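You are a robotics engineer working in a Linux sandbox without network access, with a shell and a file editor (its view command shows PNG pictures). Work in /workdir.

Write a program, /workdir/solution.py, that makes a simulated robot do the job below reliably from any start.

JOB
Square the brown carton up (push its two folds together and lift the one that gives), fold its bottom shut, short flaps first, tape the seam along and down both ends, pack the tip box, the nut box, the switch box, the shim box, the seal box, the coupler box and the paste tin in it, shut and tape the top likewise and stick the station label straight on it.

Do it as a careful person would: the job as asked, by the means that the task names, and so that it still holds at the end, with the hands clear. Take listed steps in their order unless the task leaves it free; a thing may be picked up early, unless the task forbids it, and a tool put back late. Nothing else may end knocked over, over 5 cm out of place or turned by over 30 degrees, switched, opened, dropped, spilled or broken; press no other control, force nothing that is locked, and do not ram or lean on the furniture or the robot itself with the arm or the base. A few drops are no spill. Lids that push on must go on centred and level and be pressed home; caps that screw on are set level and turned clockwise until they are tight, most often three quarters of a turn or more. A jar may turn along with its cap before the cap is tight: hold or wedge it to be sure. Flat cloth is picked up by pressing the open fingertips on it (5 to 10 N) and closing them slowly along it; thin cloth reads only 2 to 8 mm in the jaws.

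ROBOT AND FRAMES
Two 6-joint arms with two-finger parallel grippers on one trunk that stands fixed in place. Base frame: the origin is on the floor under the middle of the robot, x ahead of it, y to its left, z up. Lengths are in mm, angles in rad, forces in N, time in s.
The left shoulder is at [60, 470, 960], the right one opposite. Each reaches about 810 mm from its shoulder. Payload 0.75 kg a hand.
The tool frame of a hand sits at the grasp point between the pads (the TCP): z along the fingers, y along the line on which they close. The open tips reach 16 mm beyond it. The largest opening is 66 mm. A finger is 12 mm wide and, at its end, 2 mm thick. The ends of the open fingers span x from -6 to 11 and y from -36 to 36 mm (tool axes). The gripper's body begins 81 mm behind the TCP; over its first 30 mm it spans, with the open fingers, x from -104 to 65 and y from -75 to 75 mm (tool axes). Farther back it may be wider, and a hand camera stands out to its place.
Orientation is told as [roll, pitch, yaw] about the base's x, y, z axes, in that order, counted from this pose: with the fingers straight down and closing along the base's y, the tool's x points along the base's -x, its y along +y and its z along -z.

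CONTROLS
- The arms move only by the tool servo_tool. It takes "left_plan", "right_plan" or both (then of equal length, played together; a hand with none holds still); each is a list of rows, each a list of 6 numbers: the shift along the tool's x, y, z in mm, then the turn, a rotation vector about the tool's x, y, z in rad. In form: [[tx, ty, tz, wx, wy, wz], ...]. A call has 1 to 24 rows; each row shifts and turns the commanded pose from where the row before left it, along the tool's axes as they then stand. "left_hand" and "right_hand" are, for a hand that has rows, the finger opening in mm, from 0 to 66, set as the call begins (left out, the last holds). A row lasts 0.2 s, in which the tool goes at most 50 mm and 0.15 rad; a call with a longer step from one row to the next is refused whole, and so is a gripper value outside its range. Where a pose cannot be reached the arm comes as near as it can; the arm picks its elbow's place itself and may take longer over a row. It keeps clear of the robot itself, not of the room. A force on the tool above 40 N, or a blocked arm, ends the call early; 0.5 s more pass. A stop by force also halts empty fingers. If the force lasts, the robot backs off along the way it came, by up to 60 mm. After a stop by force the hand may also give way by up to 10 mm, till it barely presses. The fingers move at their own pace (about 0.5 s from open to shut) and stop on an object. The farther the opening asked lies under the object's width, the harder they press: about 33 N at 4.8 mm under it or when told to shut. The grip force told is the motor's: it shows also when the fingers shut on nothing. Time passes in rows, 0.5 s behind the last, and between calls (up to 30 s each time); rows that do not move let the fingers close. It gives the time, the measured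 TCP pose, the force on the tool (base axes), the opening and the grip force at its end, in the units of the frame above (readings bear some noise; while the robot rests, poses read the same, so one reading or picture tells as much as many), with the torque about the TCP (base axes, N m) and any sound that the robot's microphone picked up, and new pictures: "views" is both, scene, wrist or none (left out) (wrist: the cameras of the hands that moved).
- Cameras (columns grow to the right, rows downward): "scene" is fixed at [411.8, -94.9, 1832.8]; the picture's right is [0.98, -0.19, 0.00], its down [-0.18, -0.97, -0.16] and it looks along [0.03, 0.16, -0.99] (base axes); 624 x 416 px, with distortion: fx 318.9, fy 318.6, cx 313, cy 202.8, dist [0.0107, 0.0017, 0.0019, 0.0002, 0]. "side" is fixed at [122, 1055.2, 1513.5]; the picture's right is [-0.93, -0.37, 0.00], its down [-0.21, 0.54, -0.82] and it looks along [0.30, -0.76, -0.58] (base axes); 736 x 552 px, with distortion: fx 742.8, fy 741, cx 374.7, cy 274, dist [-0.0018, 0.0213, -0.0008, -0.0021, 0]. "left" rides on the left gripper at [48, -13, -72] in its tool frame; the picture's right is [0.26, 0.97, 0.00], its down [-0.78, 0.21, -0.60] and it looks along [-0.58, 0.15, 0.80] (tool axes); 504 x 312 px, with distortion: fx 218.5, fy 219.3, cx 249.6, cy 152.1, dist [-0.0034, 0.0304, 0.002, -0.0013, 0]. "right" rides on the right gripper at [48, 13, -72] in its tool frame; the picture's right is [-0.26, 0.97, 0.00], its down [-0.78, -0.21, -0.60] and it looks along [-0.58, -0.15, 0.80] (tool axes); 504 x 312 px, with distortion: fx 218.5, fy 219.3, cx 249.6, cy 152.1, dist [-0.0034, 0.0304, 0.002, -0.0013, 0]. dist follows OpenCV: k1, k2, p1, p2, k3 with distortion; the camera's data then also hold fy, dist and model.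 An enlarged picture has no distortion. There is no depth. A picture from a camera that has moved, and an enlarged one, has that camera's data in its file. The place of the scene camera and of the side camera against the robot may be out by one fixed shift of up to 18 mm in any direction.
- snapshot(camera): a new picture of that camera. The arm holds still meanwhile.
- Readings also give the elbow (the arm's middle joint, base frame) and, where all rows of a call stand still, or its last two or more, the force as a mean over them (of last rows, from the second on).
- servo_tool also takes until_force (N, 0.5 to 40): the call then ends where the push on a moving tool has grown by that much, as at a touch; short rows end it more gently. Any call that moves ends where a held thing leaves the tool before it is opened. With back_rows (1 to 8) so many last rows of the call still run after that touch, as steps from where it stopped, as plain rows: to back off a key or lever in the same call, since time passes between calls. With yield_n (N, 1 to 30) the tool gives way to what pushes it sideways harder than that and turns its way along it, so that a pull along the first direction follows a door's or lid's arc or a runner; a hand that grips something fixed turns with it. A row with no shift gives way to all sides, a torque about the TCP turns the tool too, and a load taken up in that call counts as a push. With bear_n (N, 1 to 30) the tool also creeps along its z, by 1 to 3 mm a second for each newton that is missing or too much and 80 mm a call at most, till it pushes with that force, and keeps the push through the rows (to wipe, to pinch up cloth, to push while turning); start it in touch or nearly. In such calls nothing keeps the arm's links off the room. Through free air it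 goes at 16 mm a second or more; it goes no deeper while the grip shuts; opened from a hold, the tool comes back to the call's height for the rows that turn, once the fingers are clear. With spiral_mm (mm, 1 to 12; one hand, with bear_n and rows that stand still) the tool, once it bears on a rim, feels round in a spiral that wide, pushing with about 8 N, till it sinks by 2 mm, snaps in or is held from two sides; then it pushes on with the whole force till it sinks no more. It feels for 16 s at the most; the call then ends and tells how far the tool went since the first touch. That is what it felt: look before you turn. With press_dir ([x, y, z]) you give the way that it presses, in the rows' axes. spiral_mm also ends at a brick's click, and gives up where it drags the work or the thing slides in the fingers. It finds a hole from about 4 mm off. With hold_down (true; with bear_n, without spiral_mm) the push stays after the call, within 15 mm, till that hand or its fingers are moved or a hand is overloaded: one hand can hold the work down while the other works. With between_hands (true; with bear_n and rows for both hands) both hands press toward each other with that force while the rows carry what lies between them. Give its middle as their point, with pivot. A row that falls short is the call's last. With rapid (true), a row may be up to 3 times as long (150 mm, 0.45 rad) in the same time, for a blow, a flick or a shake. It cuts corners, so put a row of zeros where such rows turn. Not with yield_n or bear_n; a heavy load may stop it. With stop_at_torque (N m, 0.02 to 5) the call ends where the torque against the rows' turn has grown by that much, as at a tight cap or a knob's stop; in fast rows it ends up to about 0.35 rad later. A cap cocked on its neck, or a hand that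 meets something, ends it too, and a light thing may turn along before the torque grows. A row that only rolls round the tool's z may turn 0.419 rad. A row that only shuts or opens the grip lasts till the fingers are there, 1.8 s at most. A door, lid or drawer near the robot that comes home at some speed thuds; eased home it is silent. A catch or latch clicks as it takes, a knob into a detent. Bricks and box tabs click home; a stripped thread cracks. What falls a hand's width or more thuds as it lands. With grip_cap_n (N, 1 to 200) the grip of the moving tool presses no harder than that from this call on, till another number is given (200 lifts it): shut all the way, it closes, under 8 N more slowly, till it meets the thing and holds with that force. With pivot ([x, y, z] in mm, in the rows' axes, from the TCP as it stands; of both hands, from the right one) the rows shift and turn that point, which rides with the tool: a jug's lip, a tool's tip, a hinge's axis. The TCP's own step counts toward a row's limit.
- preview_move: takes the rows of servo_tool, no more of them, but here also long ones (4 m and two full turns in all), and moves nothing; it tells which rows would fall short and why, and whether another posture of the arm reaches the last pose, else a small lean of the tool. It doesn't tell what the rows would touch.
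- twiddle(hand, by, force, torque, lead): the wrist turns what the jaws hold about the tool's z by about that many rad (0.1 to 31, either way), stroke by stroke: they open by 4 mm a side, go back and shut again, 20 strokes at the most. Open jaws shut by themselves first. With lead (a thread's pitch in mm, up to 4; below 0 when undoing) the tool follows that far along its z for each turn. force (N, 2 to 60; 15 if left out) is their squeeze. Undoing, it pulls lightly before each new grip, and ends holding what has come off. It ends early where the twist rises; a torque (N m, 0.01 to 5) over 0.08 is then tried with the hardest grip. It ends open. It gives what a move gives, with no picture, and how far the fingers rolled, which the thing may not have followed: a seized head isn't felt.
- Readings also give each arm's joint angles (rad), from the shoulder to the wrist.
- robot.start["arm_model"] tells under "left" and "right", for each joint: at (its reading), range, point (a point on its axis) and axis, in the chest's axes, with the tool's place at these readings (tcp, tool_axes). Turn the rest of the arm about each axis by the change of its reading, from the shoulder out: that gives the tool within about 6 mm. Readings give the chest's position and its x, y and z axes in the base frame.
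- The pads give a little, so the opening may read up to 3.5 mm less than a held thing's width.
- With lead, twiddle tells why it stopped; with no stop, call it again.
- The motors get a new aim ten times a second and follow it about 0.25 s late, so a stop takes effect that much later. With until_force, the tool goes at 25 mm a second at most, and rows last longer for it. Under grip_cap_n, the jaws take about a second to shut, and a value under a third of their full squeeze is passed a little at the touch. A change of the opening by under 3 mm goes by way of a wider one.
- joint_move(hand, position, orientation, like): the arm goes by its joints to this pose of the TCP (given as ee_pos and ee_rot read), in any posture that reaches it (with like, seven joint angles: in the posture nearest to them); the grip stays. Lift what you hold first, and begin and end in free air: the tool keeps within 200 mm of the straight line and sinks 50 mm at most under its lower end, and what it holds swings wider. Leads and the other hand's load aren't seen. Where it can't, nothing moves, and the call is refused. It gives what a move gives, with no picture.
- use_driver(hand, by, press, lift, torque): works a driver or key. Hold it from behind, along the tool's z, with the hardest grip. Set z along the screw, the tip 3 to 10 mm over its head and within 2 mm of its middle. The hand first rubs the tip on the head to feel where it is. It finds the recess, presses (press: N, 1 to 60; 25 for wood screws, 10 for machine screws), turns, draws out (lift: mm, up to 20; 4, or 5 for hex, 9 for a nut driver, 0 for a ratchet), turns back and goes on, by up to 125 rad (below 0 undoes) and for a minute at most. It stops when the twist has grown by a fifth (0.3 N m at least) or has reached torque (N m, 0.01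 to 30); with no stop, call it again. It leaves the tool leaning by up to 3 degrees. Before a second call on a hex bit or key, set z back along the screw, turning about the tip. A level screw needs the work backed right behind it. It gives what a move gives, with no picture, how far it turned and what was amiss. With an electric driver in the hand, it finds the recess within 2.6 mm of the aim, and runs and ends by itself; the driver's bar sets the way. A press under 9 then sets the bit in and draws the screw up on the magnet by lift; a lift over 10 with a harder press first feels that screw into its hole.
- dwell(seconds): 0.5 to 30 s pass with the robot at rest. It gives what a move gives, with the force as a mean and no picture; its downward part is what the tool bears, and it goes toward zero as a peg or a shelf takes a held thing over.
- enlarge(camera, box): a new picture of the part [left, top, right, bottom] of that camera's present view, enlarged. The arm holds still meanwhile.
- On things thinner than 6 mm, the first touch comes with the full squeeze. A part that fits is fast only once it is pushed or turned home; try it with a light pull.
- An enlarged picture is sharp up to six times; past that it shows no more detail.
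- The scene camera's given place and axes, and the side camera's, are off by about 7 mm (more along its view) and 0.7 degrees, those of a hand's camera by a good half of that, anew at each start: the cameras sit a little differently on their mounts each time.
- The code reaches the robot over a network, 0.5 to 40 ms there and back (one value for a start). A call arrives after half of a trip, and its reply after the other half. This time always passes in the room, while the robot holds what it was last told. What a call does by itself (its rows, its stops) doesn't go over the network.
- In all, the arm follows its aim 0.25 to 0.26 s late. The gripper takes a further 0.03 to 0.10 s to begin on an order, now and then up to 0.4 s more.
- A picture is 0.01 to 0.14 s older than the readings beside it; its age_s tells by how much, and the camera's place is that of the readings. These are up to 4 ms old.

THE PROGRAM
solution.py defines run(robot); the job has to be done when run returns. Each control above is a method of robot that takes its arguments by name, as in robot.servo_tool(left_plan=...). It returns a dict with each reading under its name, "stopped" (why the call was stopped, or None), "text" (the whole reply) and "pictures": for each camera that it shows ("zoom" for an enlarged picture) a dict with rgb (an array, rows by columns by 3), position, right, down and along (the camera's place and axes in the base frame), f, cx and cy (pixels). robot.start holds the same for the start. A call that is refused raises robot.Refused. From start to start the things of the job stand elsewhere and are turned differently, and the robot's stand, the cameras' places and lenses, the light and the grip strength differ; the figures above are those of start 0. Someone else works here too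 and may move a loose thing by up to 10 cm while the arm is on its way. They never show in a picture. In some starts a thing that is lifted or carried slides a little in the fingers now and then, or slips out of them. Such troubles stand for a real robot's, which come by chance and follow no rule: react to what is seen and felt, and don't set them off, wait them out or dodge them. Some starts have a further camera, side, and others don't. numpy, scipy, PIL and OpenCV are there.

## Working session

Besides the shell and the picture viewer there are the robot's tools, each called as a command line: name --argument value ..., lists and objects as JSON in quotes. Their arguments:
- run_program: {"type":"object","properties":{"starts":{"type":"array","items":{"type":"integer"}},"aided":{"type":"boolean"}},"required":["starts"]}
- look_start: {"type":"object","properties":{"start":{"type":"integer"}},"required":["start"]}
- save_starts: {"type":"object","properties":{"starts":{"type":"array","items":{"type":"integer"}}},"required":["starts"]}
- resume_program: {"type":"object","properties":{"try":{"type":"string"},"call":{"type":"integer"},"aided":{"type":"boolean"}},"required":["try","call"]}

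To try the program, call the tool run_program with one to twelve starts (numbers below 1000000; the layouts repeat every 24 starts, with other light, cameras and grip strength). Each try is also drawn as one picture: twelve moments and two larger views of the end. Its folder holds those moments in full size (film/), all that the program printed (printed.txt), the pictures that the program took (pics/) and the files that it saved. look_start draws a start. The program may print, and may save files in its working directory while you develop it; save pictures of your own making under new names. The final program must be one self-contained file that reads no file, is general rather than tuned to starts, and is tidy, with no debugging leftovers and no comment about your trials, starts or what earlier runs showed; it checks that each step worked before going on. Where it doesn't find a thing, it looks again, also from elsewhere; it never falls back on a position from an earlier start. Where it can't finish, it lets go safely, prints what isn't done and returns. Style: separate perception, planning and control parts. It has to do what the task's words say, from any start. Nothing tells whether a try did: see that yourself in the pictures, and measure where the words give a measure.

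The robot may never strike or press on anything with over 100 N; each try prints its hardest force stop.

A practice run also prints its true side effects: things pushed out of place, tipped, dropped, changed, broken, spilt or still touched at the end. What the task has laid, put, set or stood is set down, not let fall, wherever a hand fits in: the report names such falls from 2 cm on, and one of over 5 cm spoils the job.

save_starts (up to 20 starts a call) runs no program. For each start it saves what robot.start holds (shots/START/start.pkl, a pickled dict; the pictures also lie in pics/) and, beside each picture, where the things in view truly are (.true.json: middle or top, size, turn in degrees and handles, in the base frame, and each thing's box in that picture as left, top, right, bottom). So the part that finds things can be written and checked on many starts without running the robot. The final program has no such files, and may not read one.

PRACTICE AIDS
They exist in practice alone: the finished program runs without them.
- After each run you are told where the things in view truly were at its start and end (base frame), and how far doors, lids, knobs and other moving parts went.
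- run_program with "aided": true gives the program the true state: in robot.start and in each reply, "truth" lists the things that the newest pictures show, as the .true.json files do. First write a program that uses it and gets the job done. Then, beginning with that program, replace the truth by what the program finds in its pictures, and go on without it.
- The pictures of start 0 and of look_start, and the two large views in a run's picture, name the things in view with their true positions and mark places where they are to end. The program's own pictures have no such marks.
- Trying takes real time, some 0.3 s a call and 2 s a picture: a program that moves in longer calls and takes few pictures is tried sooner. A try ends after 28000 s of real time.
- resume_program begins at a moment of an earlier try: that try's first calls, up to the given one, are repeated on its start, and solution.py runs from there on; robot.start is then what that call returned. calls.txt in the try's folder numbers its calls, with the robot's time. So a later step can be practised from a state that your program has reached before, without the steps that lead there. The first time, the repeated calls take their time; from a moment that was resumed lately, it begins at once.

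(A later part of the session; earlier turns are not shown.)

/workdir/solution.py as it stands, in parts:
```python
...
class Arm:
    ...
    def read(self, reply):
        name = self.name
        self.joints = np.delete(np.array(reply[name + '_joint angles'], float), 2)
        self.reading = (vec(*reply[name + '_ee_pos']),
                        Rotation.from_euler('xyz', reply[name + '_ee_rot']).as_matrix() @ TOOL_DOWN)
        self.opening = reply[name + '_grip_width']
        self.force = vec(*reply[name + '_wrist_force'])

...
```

View /workdir/tmp/a.png

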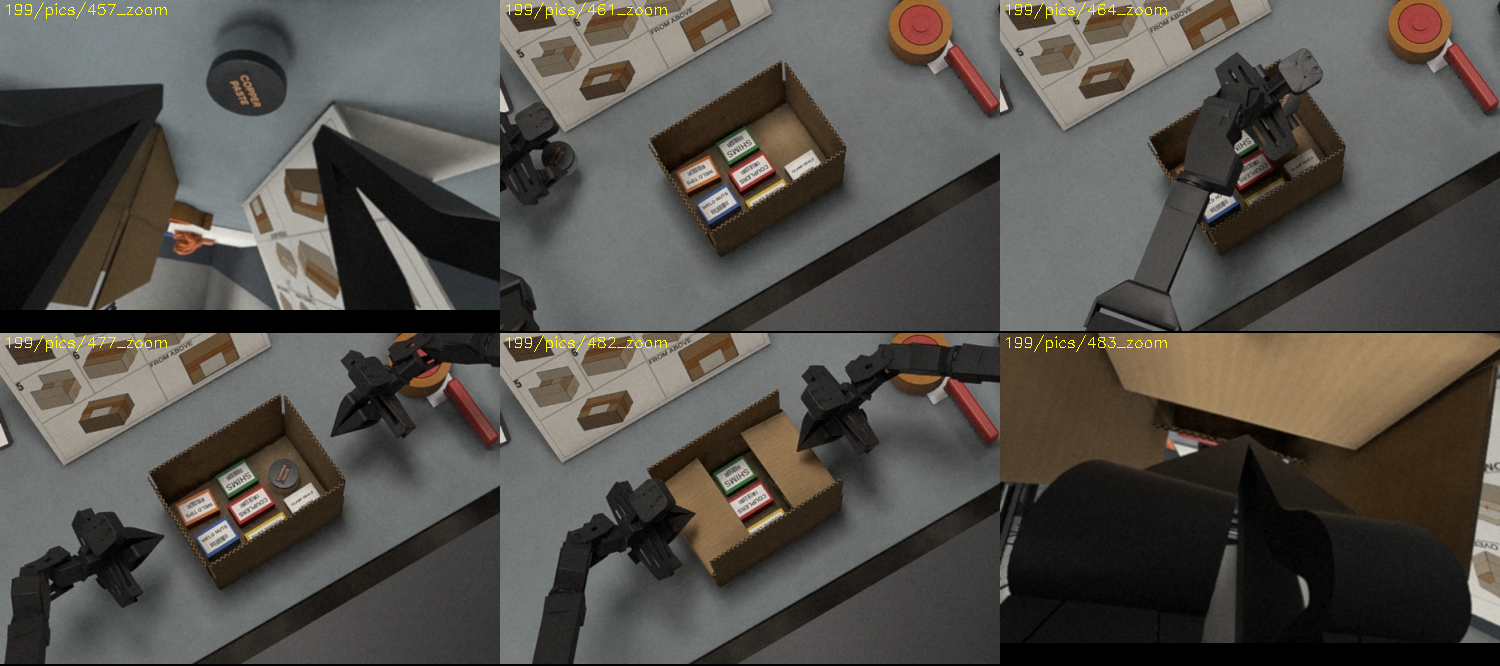

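```bash
cd /workdir && cat src/see.py
```

```text
# ---------------------------------------------------------------------------
# Perception
# ---------------------------------------------------------------------------

# Hues against the table's grey: red minus blue, and green minus the mean of both, over their sum.
HUES = {'brown': (0.18, 0.0), 'orange': (0.33, -0.04), 'yellow': (0.3, 0.08), 'red': (0.33, -0.15),
        'blue': (-0.25, -0.04), 'green': (-0.01, 0.16), 'pale': (0.045, 0.0)}


class Camera:
    """A camera's place on its mount, and what is measured of its errors."""

    def __init__(self, name, data, arm=None):
        self.name, self.arm, self.data = name, arm, data
        axes = Rotation.from_matrix(np.column_stack([data['right'], data['down'], data['along']])).as_matrix()
        self.mount = vec(*data['position']), axes
        if arm:
            self.mount = compose(inverse(arm.pose), self.mount)
        self.error = np.zeros(6)    # shift (mm) and turn (rad) in its own axes
        self.grey = None            # how it sees the table

    def pose(self, joints=None):
        pose = compose(self.mount, (self.error[:3], rot_exp(self.error[3:])))
        return compose(self.arm.pose_at(self.arm.joints if joints is None else joints), pose) if self.arm else pose


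class Picture:
    """A picture, with where it was taken from and where the arms were."""

    def __init__(self, camera, data, arms=()):
        self.camera, self.rgb = camera, np.asarray(data['rgb'], np.float32)
        self.joints = camera.arm and camera.arm.joints
        self.focal, self.centre = vec(data['f'], data.get('fy', data['f'])), vec(data['cx'], data['cy'])
        self.distortion = data.get('dist', np.zeros(5))
        self.spheres = [arm_spheres(arm, arm.joints) for arm in arms]
        self.layers = {}

    @property
    def eye(self):
        return self.camera.pose(self.joints)[0]

    def project(self, points):
        place, axes = self.camera.pose(self.joints)
        local = (points - place) @ axes
        x, y = np.moveaxis(local[..., :2] / np.maximum(local[..., 2:], 1), -1, 0).clip(-2, 2)
        k1, k2, p1, p2, _ = self.distortion
        r2 = x * x + y * y
        gain = 1 + k1 * r2 + k2 * r2 * r2 + 2 * p1 * y + 2 * p2 * x
        return np.stack([x * gain + p2 * r2, y * gain + p1 * r2], -1) * self.focal + self.centre

    def hidden(self, points, margin=4.0):
        """Which of the points an arm hides."""
        eye = self.eye
        rays, result = points - eye, np.zeros(len(points), bool)
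        for centres, radii in self.spheres:
            depth = unit(rays) @ (centres - eye).T
            off = ((centres - eye) ** 2).sum(1) - depth ** 2
            result |= ((off < (radii + margin) ** 2) & (depth > 25 + radii)
                       & (depth < np.linalg.norm(rays, axis=1)[:, None] + radii)).any(1)
        return result

    def layer(self, colour):
        """How much of that colour each pixel has; it drops by about 1 across a clear edge."""
        if self.camera.grey is None:
            self.camera.grey = table_grey([self])
        if colour not in self.layers:
            red, green, blue = np.moveaxis(cv2.GaussianBlur(self.rgb, (0, 0), 0.7) / self.camera.grey, -1, 0)
            if colour == 'white':
                layer = np.log(np.minimum(np.minimum(red, green), blue) + 0.1) / 0.35
            elif colour == 'dark':
                layer = -np.log(np.maximum(np.maximum(red, green), blue) + 0.1) / 0.35
            else:
                hue = (red - blue + 1j * (green - (red + blue) / 2)) / (red + green + blue + 0.15)
                hue /= complex(*HUES[colour])
                layer = (np.minimum(hue.real, 2.3 - hue.real).clip(0, 1)
                         - 2.5 * np.maximum(np.abs(hue.imag) - 0.015 / np.hypot(*HUES[colour]), 0)).clip(0, 1)
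            self.layers[colour] = layer.astype(np.float32)
        return self.layers[colour]

    def sample(self, image, pixels):
        return map_coordinates(image, [pixels[..., 1], pixels[..., 0]], order=1, cval=np.nan)

    def colours(self, points):
        """The colours at those of the points that are in sight."""
        pixels = self.project(points[~self.hidden(points)])
        colours = np.stack([self.sample(self.rgb[..., k], pixels) for k in range(3)], -1)
        return colours[~np.isnan(colours[:, 0])]


def level_grid(centre, half_x, half_y, step):
    x, y = np.meshgrid(*(np.arange(-half, half + step / 2, step) for half in (half_x, half_y)), indexing='ij')
    return centre + np.stack([x, y, 0 * x], -1)


def table_grey(pictures):
    """The colour of the table in these pictures."""
    spots = level_grid(vec(500, 0, TABLE), 170, 540, 15).reshape(-1, 3)
    colours = np.vstack([vec(150, 150, 150), *(picture.colours(spots) for picture in pictures)])
    return np.median(colours[(np.ptp(colours, axis=1) < 0.25 * colours.mean(1)) & (colours.mean(1) > 60)], axis=0)


Edges = namedtuple('Edges', 'parts points pixels across tried')


def find_edges(picture, blocks, marks, reach):
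    """Looks across each mark, so many pixels to both sides, for the place where its colour ends."""
    places = blocks.world(marks.parts, marks.points)
    pixels = picture.project(places)
    along = picture.project(places + np.cross(unit(places - picture.eye), marks.normals)) - pixels
    across = unit(along[:, ::-1] * (1, -1) + 1e-9)
    width = int(2 * max(2.5, reach / 4))
    offsets = np.arange(-2 * reach - width, 2 * reach + width + 1) / 2
    profile = picture.sample(picture.layer(marks.colour), pixels[:, None] + across[:, None] * offsets[:, None])
    kernel = np.sign(np.arange(width, -width - 1, -1)) / width
    drops = np.nan_to_num(np.lib.stride_tricks.sliding_window_view(profile, len(kernel), axis=1) @ kernel, nan=-1)
    offsets = offsets[width:-width]
    best = (drops - 0.15 * np.abs(offsets) / reach).argmax(1)
    peak = drops[np.arange(len(best)), best]
    weights = np.maximum(drops - 0.7 * peak[:, None], 0) * (np.abs(offsets - offsets[best, None]) <= width / 3)
    shift = (weights * offsets).sum(1) / (weights.sum(1) + 1e-9) - 0.25
    tried = ~picture.hidden(places) & (drops[:, len(offsets) // 2] != -1)
    found = tried & (peak > 0.3)
    return Edges(marks.parts[found], marks.points[found], (pixels + across * shift[:, None])[found], across[found],
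                 tried.sum())


def adjust(thing, pictures, unknowns, reaches, tolerance=2):
    """Fits the unknowns, pairs of an array and its spreads, so that the thing's marks meet the pictures' edges.

    Gives the share of the marks in sight that then lie on an edge, and their number.
    """
    starts = [values.copy() for values, _ in unknowns]
    free = [np.flatnonzero(spreads) for _, spreads in unknowns]

    def misses(steps):
        for (values, spreads), start, index, part in zip(unknowns, starts, free,
                                                         np.split(steps, np.cumsum([len(i) for i in free]))):
            values[index] = start[index] + part * np.asarray(spreads)[index]
        blocks = Blocks(thing.blocks())
        return np.concatenate([((picture.project(blocks.world(e.parts, e.points)) - e.pixels) * e.across).sum(1)
                               for picture, e in edges])

    steps = np.zeros(sum(map(len, free)))
    for reach in reaches:
        edges = [(picture, find_edges(picture, Blocks(thing.blocks()), marks, reach))
                 for picture in pictures for marks in thing.marks(picture.eye)]
        miss, scale = misses(steps), max(1.0, reach / 4)
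        slopes = np.array([misses(steps + probe) - miss for probe in np.eye(len(steps)) * 0.01]).T / 0.01
        change = np.zeros(len(steps))
        for soft in (3, 2, 1, 1, 1, 1):
            weights = 1 / (scale ** 2 + ((miss + slopes @ change) / soft) ** 2)
            change = -np.linalg.solve(slopes.T * weights @ slopes + np.eye(len(steps)),
                                      slopes.T @ (weights * miss) + steps)
        steps += change
        miss = misses(steps)
    met = (np.abs(miss) < tolerance).sum()
    return met / max(1, sum(e.tried for _, e in edges)), met


def search(thing, picture, span, taken=()):
    """Moves a thing, by up to span along x and y, and turns it to where its marks fit the picture best."""
    eye, start, yaws, step, layouts = picture.eye, thing.state.copy(), thing.YAWS, thing.GRID, []
    for yaw in yaws:
        thing.state[2] = start[2] + yaw
        blocks = Blocks(thing.blocks())
        layouts.append([(marks.colour, blocks.world(*marks[:2]) + marks.normals * step * vec(-1.2, 1.2)[:, None, None])
                        for marks in thing.marks(eye)])
    centre = vec(*start[:2], layouts[0][0][1][..., 2].mean())
    layouts = [[(colour, np.rint((eye + (p - eye) * (centre[2] - eye[2]) / (p - eye)[..., 2:] - centre)[..., :2]
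                                 / step).astype(int)) for colour, p in layout] for layout in layouts]
    pad, half = max(np.abs(cells).max() for layout in layouts for _, cells in layout), span // step
    pixels = picture.project(level_grid(centre, (half + pad) * step, (half + pad) * step, step))
    views = {colour: picture.sample(picture.layer(colour), pixels) for colour, _ in layouts[0]}
    scores = np.zeros((len(yaws), 2 * half + 1, 2 * half + 1), np.float32)
    for score, layout in zip(scores, layouts):
        pairs = [(colour, pair + pad) for colour, cells in layout for pair in cells.swapaxes(0, 1)]
        pairs = pairs[::len(pairs) // 80 + 1]
        for colour, pair in pairs:
            inner, outer = (views[colour][i:i + score.shape[0], j:j + score.shape[1]] for i, j in pair)
            score += np.nan_to_num(inner - outer).clip(-0.3, 1) / len(pairs)
    places = level_grid(centre, half * step, half * step, step)[..., :2]
    scores -= 0.05 * (np.linalg.norm(places - start[:2], axis=2) / span + np.abs(yaws)[:, None, None] / 60)
    for other in taken:
        scores[:, np.linalg.norm(places - other.state[:2], axis=2) < 35] = -1
    turned, i, j = np.unravel_index(scores.argmax(), scores.shape)
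    thing.state[:3] = *places[i, j], start[2] + yaws[turned]


def table_edge(picture):
    """The x of the table's near edge."""
    grid = level_grid(vec(300, 0, TABLE), 130, 480, 2)[:, ::6]
    light = picture.sample(picture.layer('white'), picture.project(grid)).clip(-1.2, 0)
    return grid[2 + np.nan_to_num(light[4:] - light[:-4]).mean(1).argmax(), 0, 0]


class Eyes:
    """Takes pictures and finds the things in them."""

    def __init__(self, rig):
        self.rig = rig
        self.cameras = {name: Camera(name, rig.robot.start['pictures'][name], rig.arms.get(name))
                        for name in ('scene', *HANDS)}

    def picture(self, name, centre=None, radius=None):
        """A new picture: enlarged round a place, where that is given and in view."""
        camera, robot = self.cameras[name], self.rig.robot
        if centre is not None:
            whole = Picture(camera, camera.data)
            size = whole.focal * radius / max((centre - whole.eye) @ camera.pose()[1][:, 2], 1)
            box = (whole.project(centre) + [-size, size]).clip(0, whole.rgb.shape[1::-1]).astype(int)
            if np.ptp(box, axis=0).min() > 30:
                data = robot.enlarge(camera=name, box=box.ravel().tolist())['pictures']['zoom']
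                return Picture(camera, data, self.rig.arms.values())
        return Picture(camera, robot.snapshot(camera=name)['pictures'][name], self.rig.arms.values())

    def locate(self, thing, cameras=('scene',), span=110, taken=()):
        """Looks for a thing round where it is thought to be, and updates it if it is seen."""
        pictures = [self.picture(name, thing.middle, thing.VIEW + span - 110) for name in cameras]
        best, needed = None, 0.6
        for guess in [copy.deepcopy(thing)] + thing.variants() * thing.upset:
            search(guess, pictures[0], span, taken)
            views = pictures.copy()
            if np.linalg.norm(guess.state[:2] - thing.state[:2]) > 50:
                views[0] = self.picture(cameras[0], guess.middle, guess.VIEW)
            share, count = adjust(guess, views, [(guess.state, guess.spreads)], guess.REACHES, guess.tolerance)
            if share > needed and count >= 15:
                best, needed = guess, share + 0.03
        if best:
            vars(thing).update(vars(best), upset=False)
        return bool(best)

    def sees_into(self, carton):
        """Whether the carton's top shows the shade of an open mouth rather than an evenly lit side."""
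        place, axes = carton.pose
        spots = place + level_grid(EZ * (carton.TOP + carton.FLAP), 100, 65, 5).reshape(-1, 3) @ axes.T
        picture = self.picture('scene', carton.middle, carton.VIEW)
        red = picture.colours(spots[picture.sample(picture.layer('brown'), picture.project(spots)) > 0.5])[:, 0]
        return len(red) < len(spots) / 2 or np.percentile(red, 10) < 0.89 * np.percentile(red, 60)

    def measure_hold(self, gun):
        """Measures, from the other hand, how the tape gun sits in the jaws."""
        before, picture = gun.hold.copy(), self.picture('left', gun.blocks()[0][0], 130)
        picture.spheres = []
        share, count = adjust(gun, [picture], [(gun.hold, (8, 0, 4, 5))], (30, 20, 12, 6, 4, 3))
        if share < 0.3 or count < 15:
            gun.hold[:] = before
        gun.arm.take(gun)

    def calibrate(self, carton, pictures):
        """Measures the errors of the arms and the cameras from many pictures of the flat carton."""
        errors = [(self.cameras['scene'].error, (6, 6, 10, 0.01, 0.01, 0.01))]
        for name, arm in self.rig.arms.items():
            camera = self.cameras[name]
            camera.grey = table_grey([picture for picture in pictures if picture.camera is camera])
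            errors += [(arm.zero, np.radians([1.5, 0.8, 0.8, 3, 1.5, 3])), (arm.base, (3, 3, 3)),
                       (camera.error, (3, 3, 7, 0.007, 0.007, 0.007))]
        if adjust(carton, pictures, [(carton.state, (20, 20, 3)), *errors], (40, 30, 20, 12, 6, 3, 3))[0] > 0.7:
            return True
        for values, _ in errors:
            values[:] = 0
        return False
```

```bash
cd /workdir && python3 - <<'E'
import ast,re,collections
s=open('solution.py').read(); t=ast.parse(s)
words=collections.Counter(re.findall(r'[A-Za-z_]\w*',s))
names=set()
for n in ast.walk(t):
    if isinstance(n,(ast.FunctionDef,ast.ClassDef)): names.add(n.name)
    if isinstance(n,ast.Name) and isinstance(n.ctx,ast.Store): names.add(n.id)
    if isinstance(n,ast.Attribute) and isinstance(n.ctx,ast.Store): names.add(n.attr)
    if isinstance(n,(ast.Import,ast.ImportFrom)): names|={a.asname or a.name for a in n.names}
print('used once:',[n for n in names if words[n]<2])
for f in ast.walk(t):
    if isinstance(f,ast.FunctionDef):
        st={n.id for n in ast.walk(f) if isinstance(n,ast.Name) and isinstance(n.ctx,ast.Store)}
        ld={n.id for n in ast.walk(f) if isinstance(n,ast.Name) and isinstance(n.ctx,ast.Load)}
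        if st-ld-{'_'}: print('unused local',f.name,st-ld-{'_'})
E
grep -n -i "truth\|open(\|pickle\|imwrite\|\.save\|trial\|start [0-9]\|run [0-9]\|TODO\|debug\|sleep" solution.py; grep -n "print(" solution.py; grep -n "super().__init__" solution.py; awk 'length>120' solution.py | wc -l
```

```text
used once: []
521:    def footprint(self, pose=None):
1227:            if all(others.distance(carton.footprint(pose)).min() > 14 * share
1237:            first, *between, last = (others.distance(stop.footprint()).min() for stop in way)
1546:                print(f'While {name}: {failure}')
2213:            print('Not done:', ', '.join(name for name, _ in steps[index:]))
2215:    print('The carton is packed, taped and labelled.')
558:        super().__init__(name, 470, 340)
633:        super().__init__('tape gun', 620, -340)
686:        super().__init__('station label', 480, -450)
718:        super().__init__('board', 750, 30)
744:        super().__init__('carton', 420, 20, 90)
0
```

```bash
cd /workdir && cmp solution.py tmp/final_B.py && echo same; ls runs | tail -2
```

```text
same
089_start202
089_start203
```

run_program --starts '[204,205,206,207,208,209,210,211,212,213,214,215]'

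```text
start 204: the program ran to its end; ended at 1008 s after 617 calls; force stops 0; side effects: none; picture: runs/090_start204/film.png
truly, at the start (base frame, mm): brown carton middle [413.0, 105.0, 742.0], turned -90.0 degrees; tip box middle [298.0, 305.0, 756.0], turned -87.0 degrees; brown carton inside top [368.0, 105.0, 828.0], turned -90.0 degrees; nut box middle [298.0, 410.0, 758.0], turned -94.0 degrees; switch box middle [378.0, 305.0, 754.0], turned -92.0 degrees; shim box middle [378.0, 410.0, 751.0], turned -85.0 degrees; seal box middle [458.0, 305.0, 755.0], turned -88.0 degrees; coupler box middle [458.0, 410.0, 755.0], turned -93.0 degrees; paste tin middle [538.0, 330.0, 757.0], turned -90.0 degrees; station label middle [403.0, -445.0, 815.0], turned -90.0 degrees; brown carton back bottom flap middle [319.0, -65.0, 752.0], turned to 0.0 degrees (shut 90.0, open 0.0); brown carton back wall middle [413.0, -65.0, 752.0], turned to 178.0 degrees (shut 90.0, open 0.0); brown carton front bottom flap middle [319.0, 105.0, 742.0], turned to 0.0 degrees (shut 90.0, open 0.0); brown carton left bottom flap middle [323.0, 140.0, 749.0], turned to 0.0 degrees (shut 90.0, open 0.0); brown carton left wall middle [413.0, 140.0, 749.0], turned to 2.0 degrees (shut 90.0, open 0.0); brown carton back top flap middle [507.0, -65.0, 752.0], turned to 0.0 degrees (shut 90.0, open 0.0)
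truly, at the end (base frame, mm): brown carton middle [449.0, 14.0, 792.0], turned -36.0 degrees; tip box middle [366.0, 29.0, 763.0], turned 144.0 degrees; brown carton inside top [398.0, -57.0, 748.0], turned -36.0 degrees; switch box middle [362.0, -105.0, 759.0], turned 147.0 degrees; shim box middle [436.0, -11.0, 754.0], turned 139.0 degrees; seal box middle [431.0, -142.0, 762.0], turned -31.0 degrees; coupler box middle [398.0, -55.0, 760.0], turned 144.0 degrees; paste tin middle [472.0, -83.0, 764.0], turned -5.0 degrees; station label middle [372.0, -94.0, 845.0], turned 55.0 degrees; label feeder middle [429.0, -446.0, 777.0], turned -90.0 degrees; red tape gun middle [441.0, -284.0, 769.0], turned 6.0 degrees
truly, parts that move: brown carton back bottom flap turns from 90 (shut) to 0 (open) degrees: 0 at the start, 0 to 90.3 on the way, 90 at the end; brown carton back wall turns from 90 (shut) to 0 (open) degrees: 178 at the start, 45 to 178 on the way, 90.4 at the end; brown carton front bottom flap turns from 90 (shut) to 0 (open) degrees: 0 at the start, 0 to 90.3 on the way, 90 at the end; brown carton left bottom flap turns from 90 (shut) to 0 (open) degrees: 0 at the start, 0 to 125.2 on the way, 89.7 at the end; brown carton left wall turns from 90 (shut) to 0 (open) degrees: 2 at the start, 2 to 135 on the way, 89.6 at the end; brown carton back top flap turns from 90 (shut) to 0 (open) degrees: 0 at the start, 0 to 90.3 on the way, 90.1 at the end; brown carton left top flap turns from 90 (shut) to 0 (open) degrees: 0 at the start, 0 to 124.9 on the way, 90 at the end; brown carton front top flap turns from 90 (shut) to 0 (open) degrees: 0 at the start, 0 to 90.3 on the way, 90.2 at the end
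While fetching the tape gun: the right hand has lost what it held
While fetching the tape gun: a move ended early (stopped in row 1 (right hand): the held thing left the tool; the commanded pose is now the measured one)
The carton is packed, taped and labelled.

start 205: the program ran to its end; ended at 1038 s after 639 calls; force stops 0; side effects: none; picture: runs/090_start205/film.png
truly, at the start (base frame, mm): brown carton middle [413.0, 105.0, 742.0], turned -90.0 degrees; tip box middle [298.0, 305.0, 756.0], turned -87.0 degrees; brown carton inside top [368.0, 105.0, 828.0], turned -90.0 degrees; nut box middle [298.0, 410.0, 758.0], turned -94.0 degrees; switch box middle [378.0, 305.0, 754.0], turned -92.0 degrees; shim box middle [378.0, 410.0, 751.0], turned -85.0 degrees; seal box middle [458.0, 305.0, 755.0], turned -88.0 degrees; coupler box middle [458.0, 410.0, 755.0], turned -93.0 degrees; paste tin middle [538.0, 330.0, 757.0], turned -90.0 degrees; station label middle [403.0, -445.0, 815.0], turned -90.0 degrees; brown carton back bottom flap middle [319.0, -65.0, 752.0], turned to 0.0 degrees (shut 90.0, open 0.0); brown carton front bottom flap middle [319.0, 105.0, 742.0], turned to 0.0 degrees (shut 90.0, open 0.0); brown carton left bottom flap middle [323.0, 140.0, 749.0], turned to 0.0 degrees (shut 90.0, open 0.0); brown carton back wall middle [413.0, -65.0, 752.0], turned to 178.0 degrees (shut 90.0, open 0.0); brown carton left wall middle [413.0, 140.0, 749.0], turned to 2.0 degrees (shut 90.0, open 0.0); brown carton back top flap middle [507.0, -65.0, 752.0], turned to 0.0 degrees (shut 90.0, open 0.0)
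truly, at the end (base frame, mm): brown carton middle [451.0, 17.0, 792.0], turned -37.0 degrees; tip box middle [365.0, 31.0, 763.0], turned 145.0 degrees; brown carton inside top [398.0, -52.0, 748.0], turned -37.0 degrees; nut box middle [328.0, -19.0, 765.0], turned 144.0 degrees; switch box middle [366.0, -98.0, 759.0], turned 145.0 degrees; shim box middle [437.0, -8.0, 754.0], turned 142.0 degrees; seal box middle [435.0, -135.0, 762.0], turned -36.0 degrees; coupler box middle [401.0, -51.0, 758.0], turned 144.0 degrees; paste tin middle [472.0, -83.0, 764.0], turned -5.0 degrees; station label middle [378.0, -89.0, 845.0], turned 53.0 degrees; label feeder middle [429.0, -445.0, 777.0], turned -90.0 degrees; red tape gun middle [441.0, -283.0, 769.0], turned 5.0 degrees
truly, parts that move: brown carton back bottom flap turns from 90 (shut) to 0 (open) degrees: 0 at the start, 0 to 90.3 on the way, 90 at the end; brown carton front bottom flap turns from 90 (shut) to 0 (open) degrees: 0 at the start, 0 to 90.3 on the way, 90 at the end; brown carton left bottom flap turns from 90 (shut) to 0 (open) degrees: 0 at the start, 0 to 120.8 on the way, 89.7 at the end; brown carton back wall turns from 90 (shut) to 0 (open) degrees: 178 at the start, 45 to 178 on the way, 91.4 at the end; brown carton left wall turns from 90 (shut) to 0 (open) degrees: 2 at the start, 2 to 135 on the way, 88.6 at the end; brown carton back top flap turns from 90 (shut) to 0 (open) degrees: 0 at the start, 0 to 90.3 on the way, 90.1 at the end; brown carton left top flap turns from 90 (shut) to 0 (open) degrees: 0 at the start, 0 to 124.1 on the way, 90 at the end; brown carton front top flap turns from 90 (shut) to 0 (open) degrees: 0 at the start, 0 to 90.3 on the way, 90.2 at the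 end
While taping the top: the tape has not taken hold all over the seam
The carton is packed, taped and labelled.

start 206: the program ran to its end; ended at 979 s after 600 calls; force stops 0; side effects: none; picture: runs/090_start206/film.png
truly, at the start (base frame, mm): brown carton middle [413.0, 105.0, 742.0], turned -90.0 degrees; tip box middle [298.0, 305.0, 756.0], turned -87.0 degrees; brown carton inside top [368.0, 105.0, 828.0], turned -90.0 degrees; nut box middle [298.0, 410.0, 758.0], turned -94.0 degrees; switch box middle [378.0, 305.0, 754.0], turned -92.0 degrees; shim box middle [378.0, 410.0, 751.0], turned -85.0 degrees; seal box middle [458.0, 305.0, 755.0], turned -88.0 degrees; coupler box middle [458.0, 410.0, 755.0], turned -93.0 degrees; paste tin middle [538.0, 330.0, 757.0], turned -90.0 degrees; station label middle [403.0, -445.0, 815.0], turned -90.0 degrees; brown carton back bottom flap middle [319.0, -65.0, 752.0], turned to 0.0 degrees (shut 90.0, open 0.0); brown carton front bottom flap middle [319.0, 105.0, 742.0], turned to 0.0 degrees (shut 90.0, open 0.0); brown carton left bottom flap middle [323.0, 140.0, 749.0], turned to 0.0 degrees (shut 90.0, open 0.0); brown carton right bottom flap middle [323.0, -100.0, 745.0], turned to -0.0 degrees (shut 90.0, open 0.0); brown carton back wall middle [413.0, -65.0, 752.0], turned to 178.0 degrees (shut 90.0, open 0.0); brown carton left wall middle [413.0, 140.0, 749.0], turned to 2.0 degrees (shut 90.0, open 0.0)
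truly, at the end (base frame, mm): brown carton middle [453.0, 22.0, 792.0], turned -35.0 degrees; tip box middle [368.0, 34.0, 763.0], turned 147.0 degrees; brown carton inside top [403.0, -49.0, 748.0], turned -35.0 degrees; nut box middle [332.0, -17.0, 765.0], turned 146.0 degrees; switch box middle [373.0, -95.0, 759.0], turned -34.0 degrees; shim box middle [439.0, -4.0, 754.0], turned 139.0 degrees; seal box middle [444.0, -131.0, 762.0], turned -34.0 degrees; coupler box middle [405.0, -49.0, 758.0], turned 146.0 degrees; paste tin middle [469.0, -67.0, 775.0], turned 6.0 degrees; station label middle [384.0, -87.0, 845.0], turned -123.0 degrees; label feeder middle [425.0, -442.0, 777.0], turned -86.0 degrees; red tape gun middle [444.0, -287.0, 769.0], turned 5.0 degrees
truly, parts that move: brown carton back bottom flap turns from 90 (shut) to 0 (open) degrees: 0 at the start, 0 to 90.3 on the way, 90 at the end; brown carton front bottom flap turns from 90 (shut) to 0 (open) degrees: 0 at the start, -0.1 to 90.3 on the way, 90 at the end; brown carton left bottom flap turns from 90 (shut) to 0 (open) degrees: 0 at the start, 0 to 124.9 on the way, 89.7 at the end; brown carton right bottom flap turns from 90 (shut) to 0 (open) degrees: -0 at the start, -0 to 123.2 on the way, 89.7 at the end; brown carton back wall turns from 90 (shut) to 0 (open) degrees: 178 at the start, 45 to 178 on the way, 91.2 at the end; brown carton left wall turns from 90 (shut) to 0 (open) degrees: 2 at the start, 2 to 135 on the way, 88.8 at the end; brown carton right wall turns from 90 (shut) to 0 (open) degrees: 2 at the start, 2 to 135 on the way, 88.8 at the end; brown carton left top flap turns from 90 (shut) to 0 (open) degrees: 0 at the start, 0 to 127.3 on the way, 90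 at the end
The carton is packed, taped and labelled.

start 207: the program ran to its end; ended at 1037 s after 636 calls; force stops 0; side effects: none; picture: runs/090_start207/film.png
truly, at the start (base frame, mm): brown carton middle [413.0, 105.0, 742.0], turned -90.0 degrees; tip box middle [298.0, 305.0, 756.0], turned -87.0 degrees; brown carton inside top [368.0, 105.0, 828.0], turned -90.0 degrees; nut box middle [298.0, 410.0, 758.0], turned -94.0 degrees; switch box middle [378.0, 305.0, 754.0], turned -92.0 degrees; shim box middle [378.0, 410.0, 751.0], turned -85.0 degrees; seal box middle [458.0, 305.0, 755.0], turned -88.0 degrees; coupler box middle [458.0, 410.0, 755.0], turned -93.0 degrees; paste tin middle [538.0, 330.0, 757.0], turned -90.0 degrees; station label middle [403.0, -445.0, 815.0], turned -90.0 degrees; brown carton back bottom flap middle [319.0, -65.0, 752.0], turned to 0.0 degrees (shut 90.0, open 0.0); brown carton back wall middle [413.0, -65.0, 752.0], turned to 178.0 degrees (shut 90.0, open 0.0); brown carton front bottom flap middle [319.0, 105.0, 742.0], turned to 0.0 degrees (shut 90.0, open 0.0); brown carton back top flap middle [507.0, -65.0, 752.0], turned to 0.0 degrees (shut 90.0, open 0.0); brown carton left bottom flap middle [323.0, 140.0, 749.0], turned to 0.0 degrees (shut 90.0, open 0.0); brown carton left wall middle [413.0, 140.0, 749.0], turned to 2.0 degrees (shut 90.0, open 0.0)
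truly, at the end (base frame, mm): brown carton middle [448.0, 19.0, 792.0], turned -35.0 degrees; tip box middle [368.0, 33.0, 763.0], turned 146.0 degrees; brown carton inside top [398.0, -51.0, 748.0], turned -35.0 degrees; nut box middle [325.0, -16.0, 765.0], turned 144.0 degrees; switch box middle [366.0, -92.0, 759.0], turned -36.0 degrees; shim box middle [432.0, -3.0, 754.0], turned 145.0 degrees; seal box middle [433.0, -134.0, 762.0], turned -31.0 degrees; coupler box middle [399.0, -49.0, 758.0], turned 145.0 degrees; paste tin middle [475.0, -76.0, 764.0], turned -3.0 degrees; station label middle [379.0, -82.0, 845.0], turned -121.0 degrees; label feeder middle [421.0, -440.0, 777.0], turned -83.0 degrees; red tape gun middle [455.0, -281.0, 769.0], turned 7.0 degrees
truly, parts that move: brown carton back bottom flap turns from 90 (shut) to 0 (open) degrees: 0 at the start, 0 to 90.3 on the way, 90 at the end; brown carton back wall turns from 90 (shut) to 0 (open) degrees: 178 at the start, 45 to 178 on the way, 89.4 at the end; brown carton front bottom flap turns from 90 (shut) to 0 (open) degrees: 0 at the start, 0 to 90.3 on the way, 90 at the end; brown carton back top flap turns from 90 (shut) to 0 (open) degrees: 0 at the start, 0 to 90.3 on the way, 90.1 at the end; brown carton left bottom flap turns from 90 (shut) to 0 (open) degrees: 0 at the start, 0 to 123.4 on the way, 89.7 at the end; brown carton left wall turns from 90 (shut) to 0 (open) degrees: 2 at the start, 2 to 135 on the way, 90.6 at the end; brown carton left top flap turns from 90 (shut) to 0 (open) degrees: 0 at the start, 0 to 124.7 on the way, 90 at the end; brown carton front top flap turns from 90 (shut) to 0 (open) degrees: 0 at the start, 0 to 90.3 on the way, 90.2 at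 the end
While packing the nut box: the jaws have missed the nut box
The carton is packed, taped and labelled.

start 208: the program ran to its end; ended at 1010 s after 612 calls; force stops 0; side effects: none; picture: runs/090_start208/film.png
truly, at the start (base frame, mm): brown carton middle [413.0, 105.0, 742.0], turned -90.0 degrees; tip box middle [298.0, 305.0, 756.0], turned -87.0 degrees; brown carton inside top [368.0, 105.0, 828.0], turned -90.0 degrees; nut box middle [298.0, 410.0, 758.0], turned -94.0 degrees; switch box middle [378.0, 305.0, 754.0], turned -92.0 degrees; shim box middle [378.0, 410.0, 751.0], turned -85.0 degrees; seal box middle [458.0, 305.0, 755.0], turned -88.0 degrees; coupler box middle [458.0, 410.0, 755.0], turned -93.0 degrees; paste tin middle [538.0, 330.0, 757.0], turned -90.0 degrees; station label middle [403.0, -445.0, 815.0], turned -90.0 degrees; brown carton back bottom flap middle [319.0, -65.0, 752.0], turned to 0.0 degrees (shut 90.0, open 0.0); brown carton front bottom flap middle [319.0, 105.0, 742.0], turned to 0.0 degrees (shut 90.0, open 0.0); brown carton back wall middle [413.0, -65.0, 752.0], turned to 178.0 degrees (shut 90.0, open 0.0); brown carton left bottom flap middle [323.0, 140.0, 749.0], turned to 0.0 degrees (shut 90.0, open 0.0); brown carton left wall middle [413.0, 140.0, 749.0], turned to 2.0 degrees (shut 90.0, open 0.0); brown carton back top flap middle [507.0, -65.0, 752.0], turned to 0.0 degrees (shut 90.0, open 0.0)
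truly, at the end (base frame, mm): brown carton middle [445.0, 13.0, 792.0], turned -37.0 degrees; tip box middle [363.0, 25.0, 763.0], turned 143.0 degrees; brown carton inside top [392.0, -56.0, 748.0], turned -37.0 degrees; nut box middle [324.0, -25.0, 765.0], turned -37.0 degrees; switch box middle [362.0, -102.0, 759.0], turned -33.0 degrees; shim box middle [433.0, -13.0, 754.0], turned 143.0 degrees; seal box middle [427.0, -145.0, 762.0], turned -32.0 degrees; coupler box middle [396.0, -56.0, 758.0], turned 143.0 degrees; paste tin middle [469.0, -85.0, 764.0], turned -7.0 degrees; station label middle [369.0, -93.0, 845.0], turned 54.0 degrees; label feeder middle [429.0, -445.0, 777.0], turned -90.0 degrees; red tape gun middle [432.0, -289.0, 769.0], turned 5.0 degrees
truly, parts that move: brown carton back bottom flap turns from 90 (shut) to 0 (open) degrees: 0 at the start, 0 to 90.3 on the way, 90 at the end; brown carton front bottom flap turns from 90 (shut) to 0 (open) degrees: 0 at the start, 0 to 90.3 on the way, 90 at the end; brown carton back wall turns from 90 (shut) to 0 (open) degrees: 178 at the start, 45 to 178 on the way, 92.1 at the end; brown carton left bottom flap turns from 90 (shut) to 0 (open) degrees: 0 at the start, 0 to 127.2 on the way, 89.8 at the end; brown carton left wall turns from 90 (shut) to 0 (open) degrees: 2 at the start, 2 to 135 on the way, 87.9 at the end; brown carton back top flap turns from 90 (shut) to 0 (open) degrees: 0 at the start, 0 to 90.3 on the way, 90.1 at the end; brown carton right top flap turns from 90 (shut) to 0 (open) degrees: -0 at the start, -0 to 125.7 on the way, 90 at the end; brown carton left top flap turns from 90 (shut) to 0 (open) degrees: 0 at the start, 0 to 126.9 on the way, 90 at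 the end
The carton is packed, taped and labelled.

start 209: the program ran to its end; ended at 970 s after 595 calls; force stops 0; side effects: none; picture: runs/090_start209/film.png
truly, at the start (base frame, mm): brown carton middle [413.0, 105.0, 742.0], turned -90.0 degrees; tip box middle [298.0, 305.0, 756.0], turned -87.0 degrees; brown carton inside top [368.0, 105.0, 828.0], turned -90.0 degrees; nut box middle [298.0, 410.0, 758.0], turned -94.0 degrees; switch box middle [378.0, 305.0, 754.0], turned -92.0 degrees; shim box middle [378.0, 410.0, 751.0], turned -85.0 degrees; seal box middle [458.0, 305.0, 755.0], turned -88.0 degrees; coupler box middle [458.0, 410.0, 755.0], turned -93.0 degrees; paste tin middle [538.0, 330.0, 757.0], turned -90.0 degrees; station label middle [403.0, -445.0, 815.0], turned -90.0 degrees; brown carton back bottom flap middle [319.0, -65.0, 752.0], turned to 0.0 degrees (shut 90.0, open 0.0); brown carton back wall middle [413.0, -65.0, 752.0], turned to 178.0 degrees (shut 90.0, open 0.0); brown carton front bottom flap middle [319.0, 105.0, 742.0], turned to 0.0 degrees (shut 90.0, open 0.0); brown carton left bottom flap middle [323.0, 140.0, 749.0], turned to 0.0 degrees (shut 90.0, open 0.0); brown carton back top flap middle [507.0, -65.0, 752.0], turned to 0.0 degrees (shut 90.0, open 0.0); brown carton left wall middle [413.0, 140.0, 749.0], turned to 2.0 degrees (shut 90.0, open 0.0)
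truly, at the end (base frame, mm): brown carton middle [448.0, 15.0, 792.0], turned -38.0 degrees; tip box middle [368.0, 34.0, 763.0], turned 142.0 degrees; brown carton inside top [394.0, -53.0, 748.0], turned -38.0 degrees; nut box middle [328.0, -17.0, 765.0], turned -39.0 degrees; switch box middle [363.0, -97.0, 759.0], turned -35.0 degrees; shim box middle [435.0, -9.0, 754.0], turned 139.0 degrees; seal box middle [428.0, -136.0, 762.0], turned -40.0 degrees; coupler box middle [398.0, -53.0, 758.0], turned 142.0 degrees; paste tin middle [466.0, -86.0, 764.0], turned -8.0 degrees; station label middle [370.0, -91.0, 845.0], turned 53.0 degrees; label feeder middle [429.0, -445.0, 777.0], turned -90.0 degrees; red tape gun middle [445.0, -283.0, 769.0], turned 5.0 degrees
truly, parts that move: brown carton back bottom flap turns from 90 (shut) to 0 (open) degrees: 0 at the start, -0.2 to 90.3 on the way, 90 at the end; brown carton back wall turns from 90 (shut) to 0 (open) degrees: 178 at the start, 45 to 178 on the way, 92 at the end; brown carton front bottom flap turns from 90 (shut) to 0 (open) degrees: 0 at the start, 0 to 90.3 on the way, 90 at the end; brown carton left bottom flap turns from 90 (shut) to 0 (open) degrees: 0 at the start, 0 to 121.9 on the way, 89.8 at the end; brown carton back top flap turns from 90 (shut) to 0 (open) degrees: 0 at the start, -0.8 to 90.3 on the way, 90.1 at the end; brown carton left wall turns from 90 (shut) to 0 (open) degrees: 2 at the start, 2 to 135 on the way, 88 at the end; brown carton left top flap turns from 90 (shut) to 0 (open) degrees: 0 at the start, 0 to 129.6 on the way, 90 at the end; brown carton front top flap turns from 90 (shut) to 0 (open) degrees: 0 at the start, 0 to 90.3 on the way, 90.2 at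 the end
The carton is packed, taped and labelled.

start 210: the program ran to its end; ended at 1027 s after 620 calls; force stops 0; side effects: none; picture: runs/090_start210/film.png
truly, at the start (base frame, mm): brown carton middle [413.0, 105.0, 742.0], turned -90.0 degrees; tip box middle [298.0, 305.0, 756.0], turned -87.0 degrees; brown carton inside top [368.0, 105.0, 828.0], turned -90.0 degrees; nut box middle [298.0, 410.0, 758.0], turned -94.0 degrees; switch box middle [378.0, 305.0, 754.0], turned -92.0 degrees; shim box middle [378.0, 410.0, 751.0], turned -85.0 degrees; seal box middle [458.0, 305.0, 755.0], turned -88.0 degrees; coupler box middle [458.0, 410.0, 755.0], turned -93.0 degrees; paste tin middle [538.0, 330.0, 757.0], turned -90.0 degrees; station label middle [403.0, -445.0, 815.0], turned -90.0 degrees; brown carton back bottom flap middle [319.0, -65.0, 752.0], turned to 0.0 degrees (shut 90.0, open 0.0); brown carton front bottom flap middle [319.0, 105.0, 742.0], turned to 0.0 degrees (shut 90.0, open 0.0); brown carton left bottom flap middle [323.0, 140.0, 749.0], turned to 0.0 degrees (shut 90.0, open 0.0); brown carton back wall middle [413.0, -65.0, 752.0], turned to 178.0 degrees (shut 90.0, open 0.0); brown carton left wall middle [413.0, 140.0, 749.0], turned to 2.0 degrees (shut 90.0, open 0.0); brown carton back top flap middle [507.0, -65.0, 752.0], turned to 0.0 degrees (shut 90.0, open 0.0)
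truly, at the end (base frame, mm): brown carton middle [451.0, 18.0, 792.0], turned -36.0 degrees; tip box middle [364.0, 28.0, 763.0], turned 144.0 degrees; brown carton inside top [400.0, -53.0, 748.0], turned -36.0 degrees; nut box middle [329.0, -22.0, 765.0], turned 145.0 degrees; switch box middle [370.0, -96.0, 759.0], turned 148.0 degrees; shim box middle [435.0, -9.0, 754.0], turned 144.0 degrees; seal box middle [441.0, -136.0, 762.0], turned -34.0 degrees; coupler box middle [402.0, -53.0, 760.0], turned 145.0 degrees; paste tin middle [474.0, -80.0, 764.0], turned 29.0 degrees; station label middle [378.0, -93.0, 845.0], turned -125.0 degrees; label feeder middle [427.0, -443.0, 777.0], turned -88.0 degrees; red tape gun middle [443.0, -285.0, 769.0], turned 4.0 degrees
truly, parts that move: brown carton back bottom flap turns from 90 (shut) to 0 (open) degrees: 0 at the start, 0 to 90.3 on the way, 90 at the end; brown carton front bottom flap turns from 90 (shut) to 0 (open) degrees: 0 at the start, 0 to 90.3 on the way, 90 at the end; brown carton left bottom flap turns from 90 (shut) to 0 (open) degrees: 0 at the start, 0 to 124.6 on the way, 89.7 at the end; brown carton back wall turns from 90 (shut) to 0 (open) degrees: 178 at the start, 45 to 178 on the way, 90.9 at the end; brown carton left wall turns from 90 (shut) to 0 (open) degrees: 2 at the start, 2 to 135 on the way, 89.1 at the end; brown carton back top flap turns from 90 (shut) to 0 (open) degrees: 0 at the start, 0 to 90.3 on the way, 90.1 at the end; brown carton left top flap turns from 90 (shut) to 0 (open) degrees: 0 at the start, 0 to 126.6 on the way, 90 at the end; brown carton front top flap turns from 90 (shut) to 0 (open) degrees: 0 at the start, 0 to 90.3 on the way, 90.2 at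 the end
While packing the paste tin: the jaws have missed the paste tin
The carton is packed, taped and labelled.

start 211: the program ran to its end; ended at 974 s after 594 calls; force stops 0; side effects: none; picture: runs/090_start211/film.png
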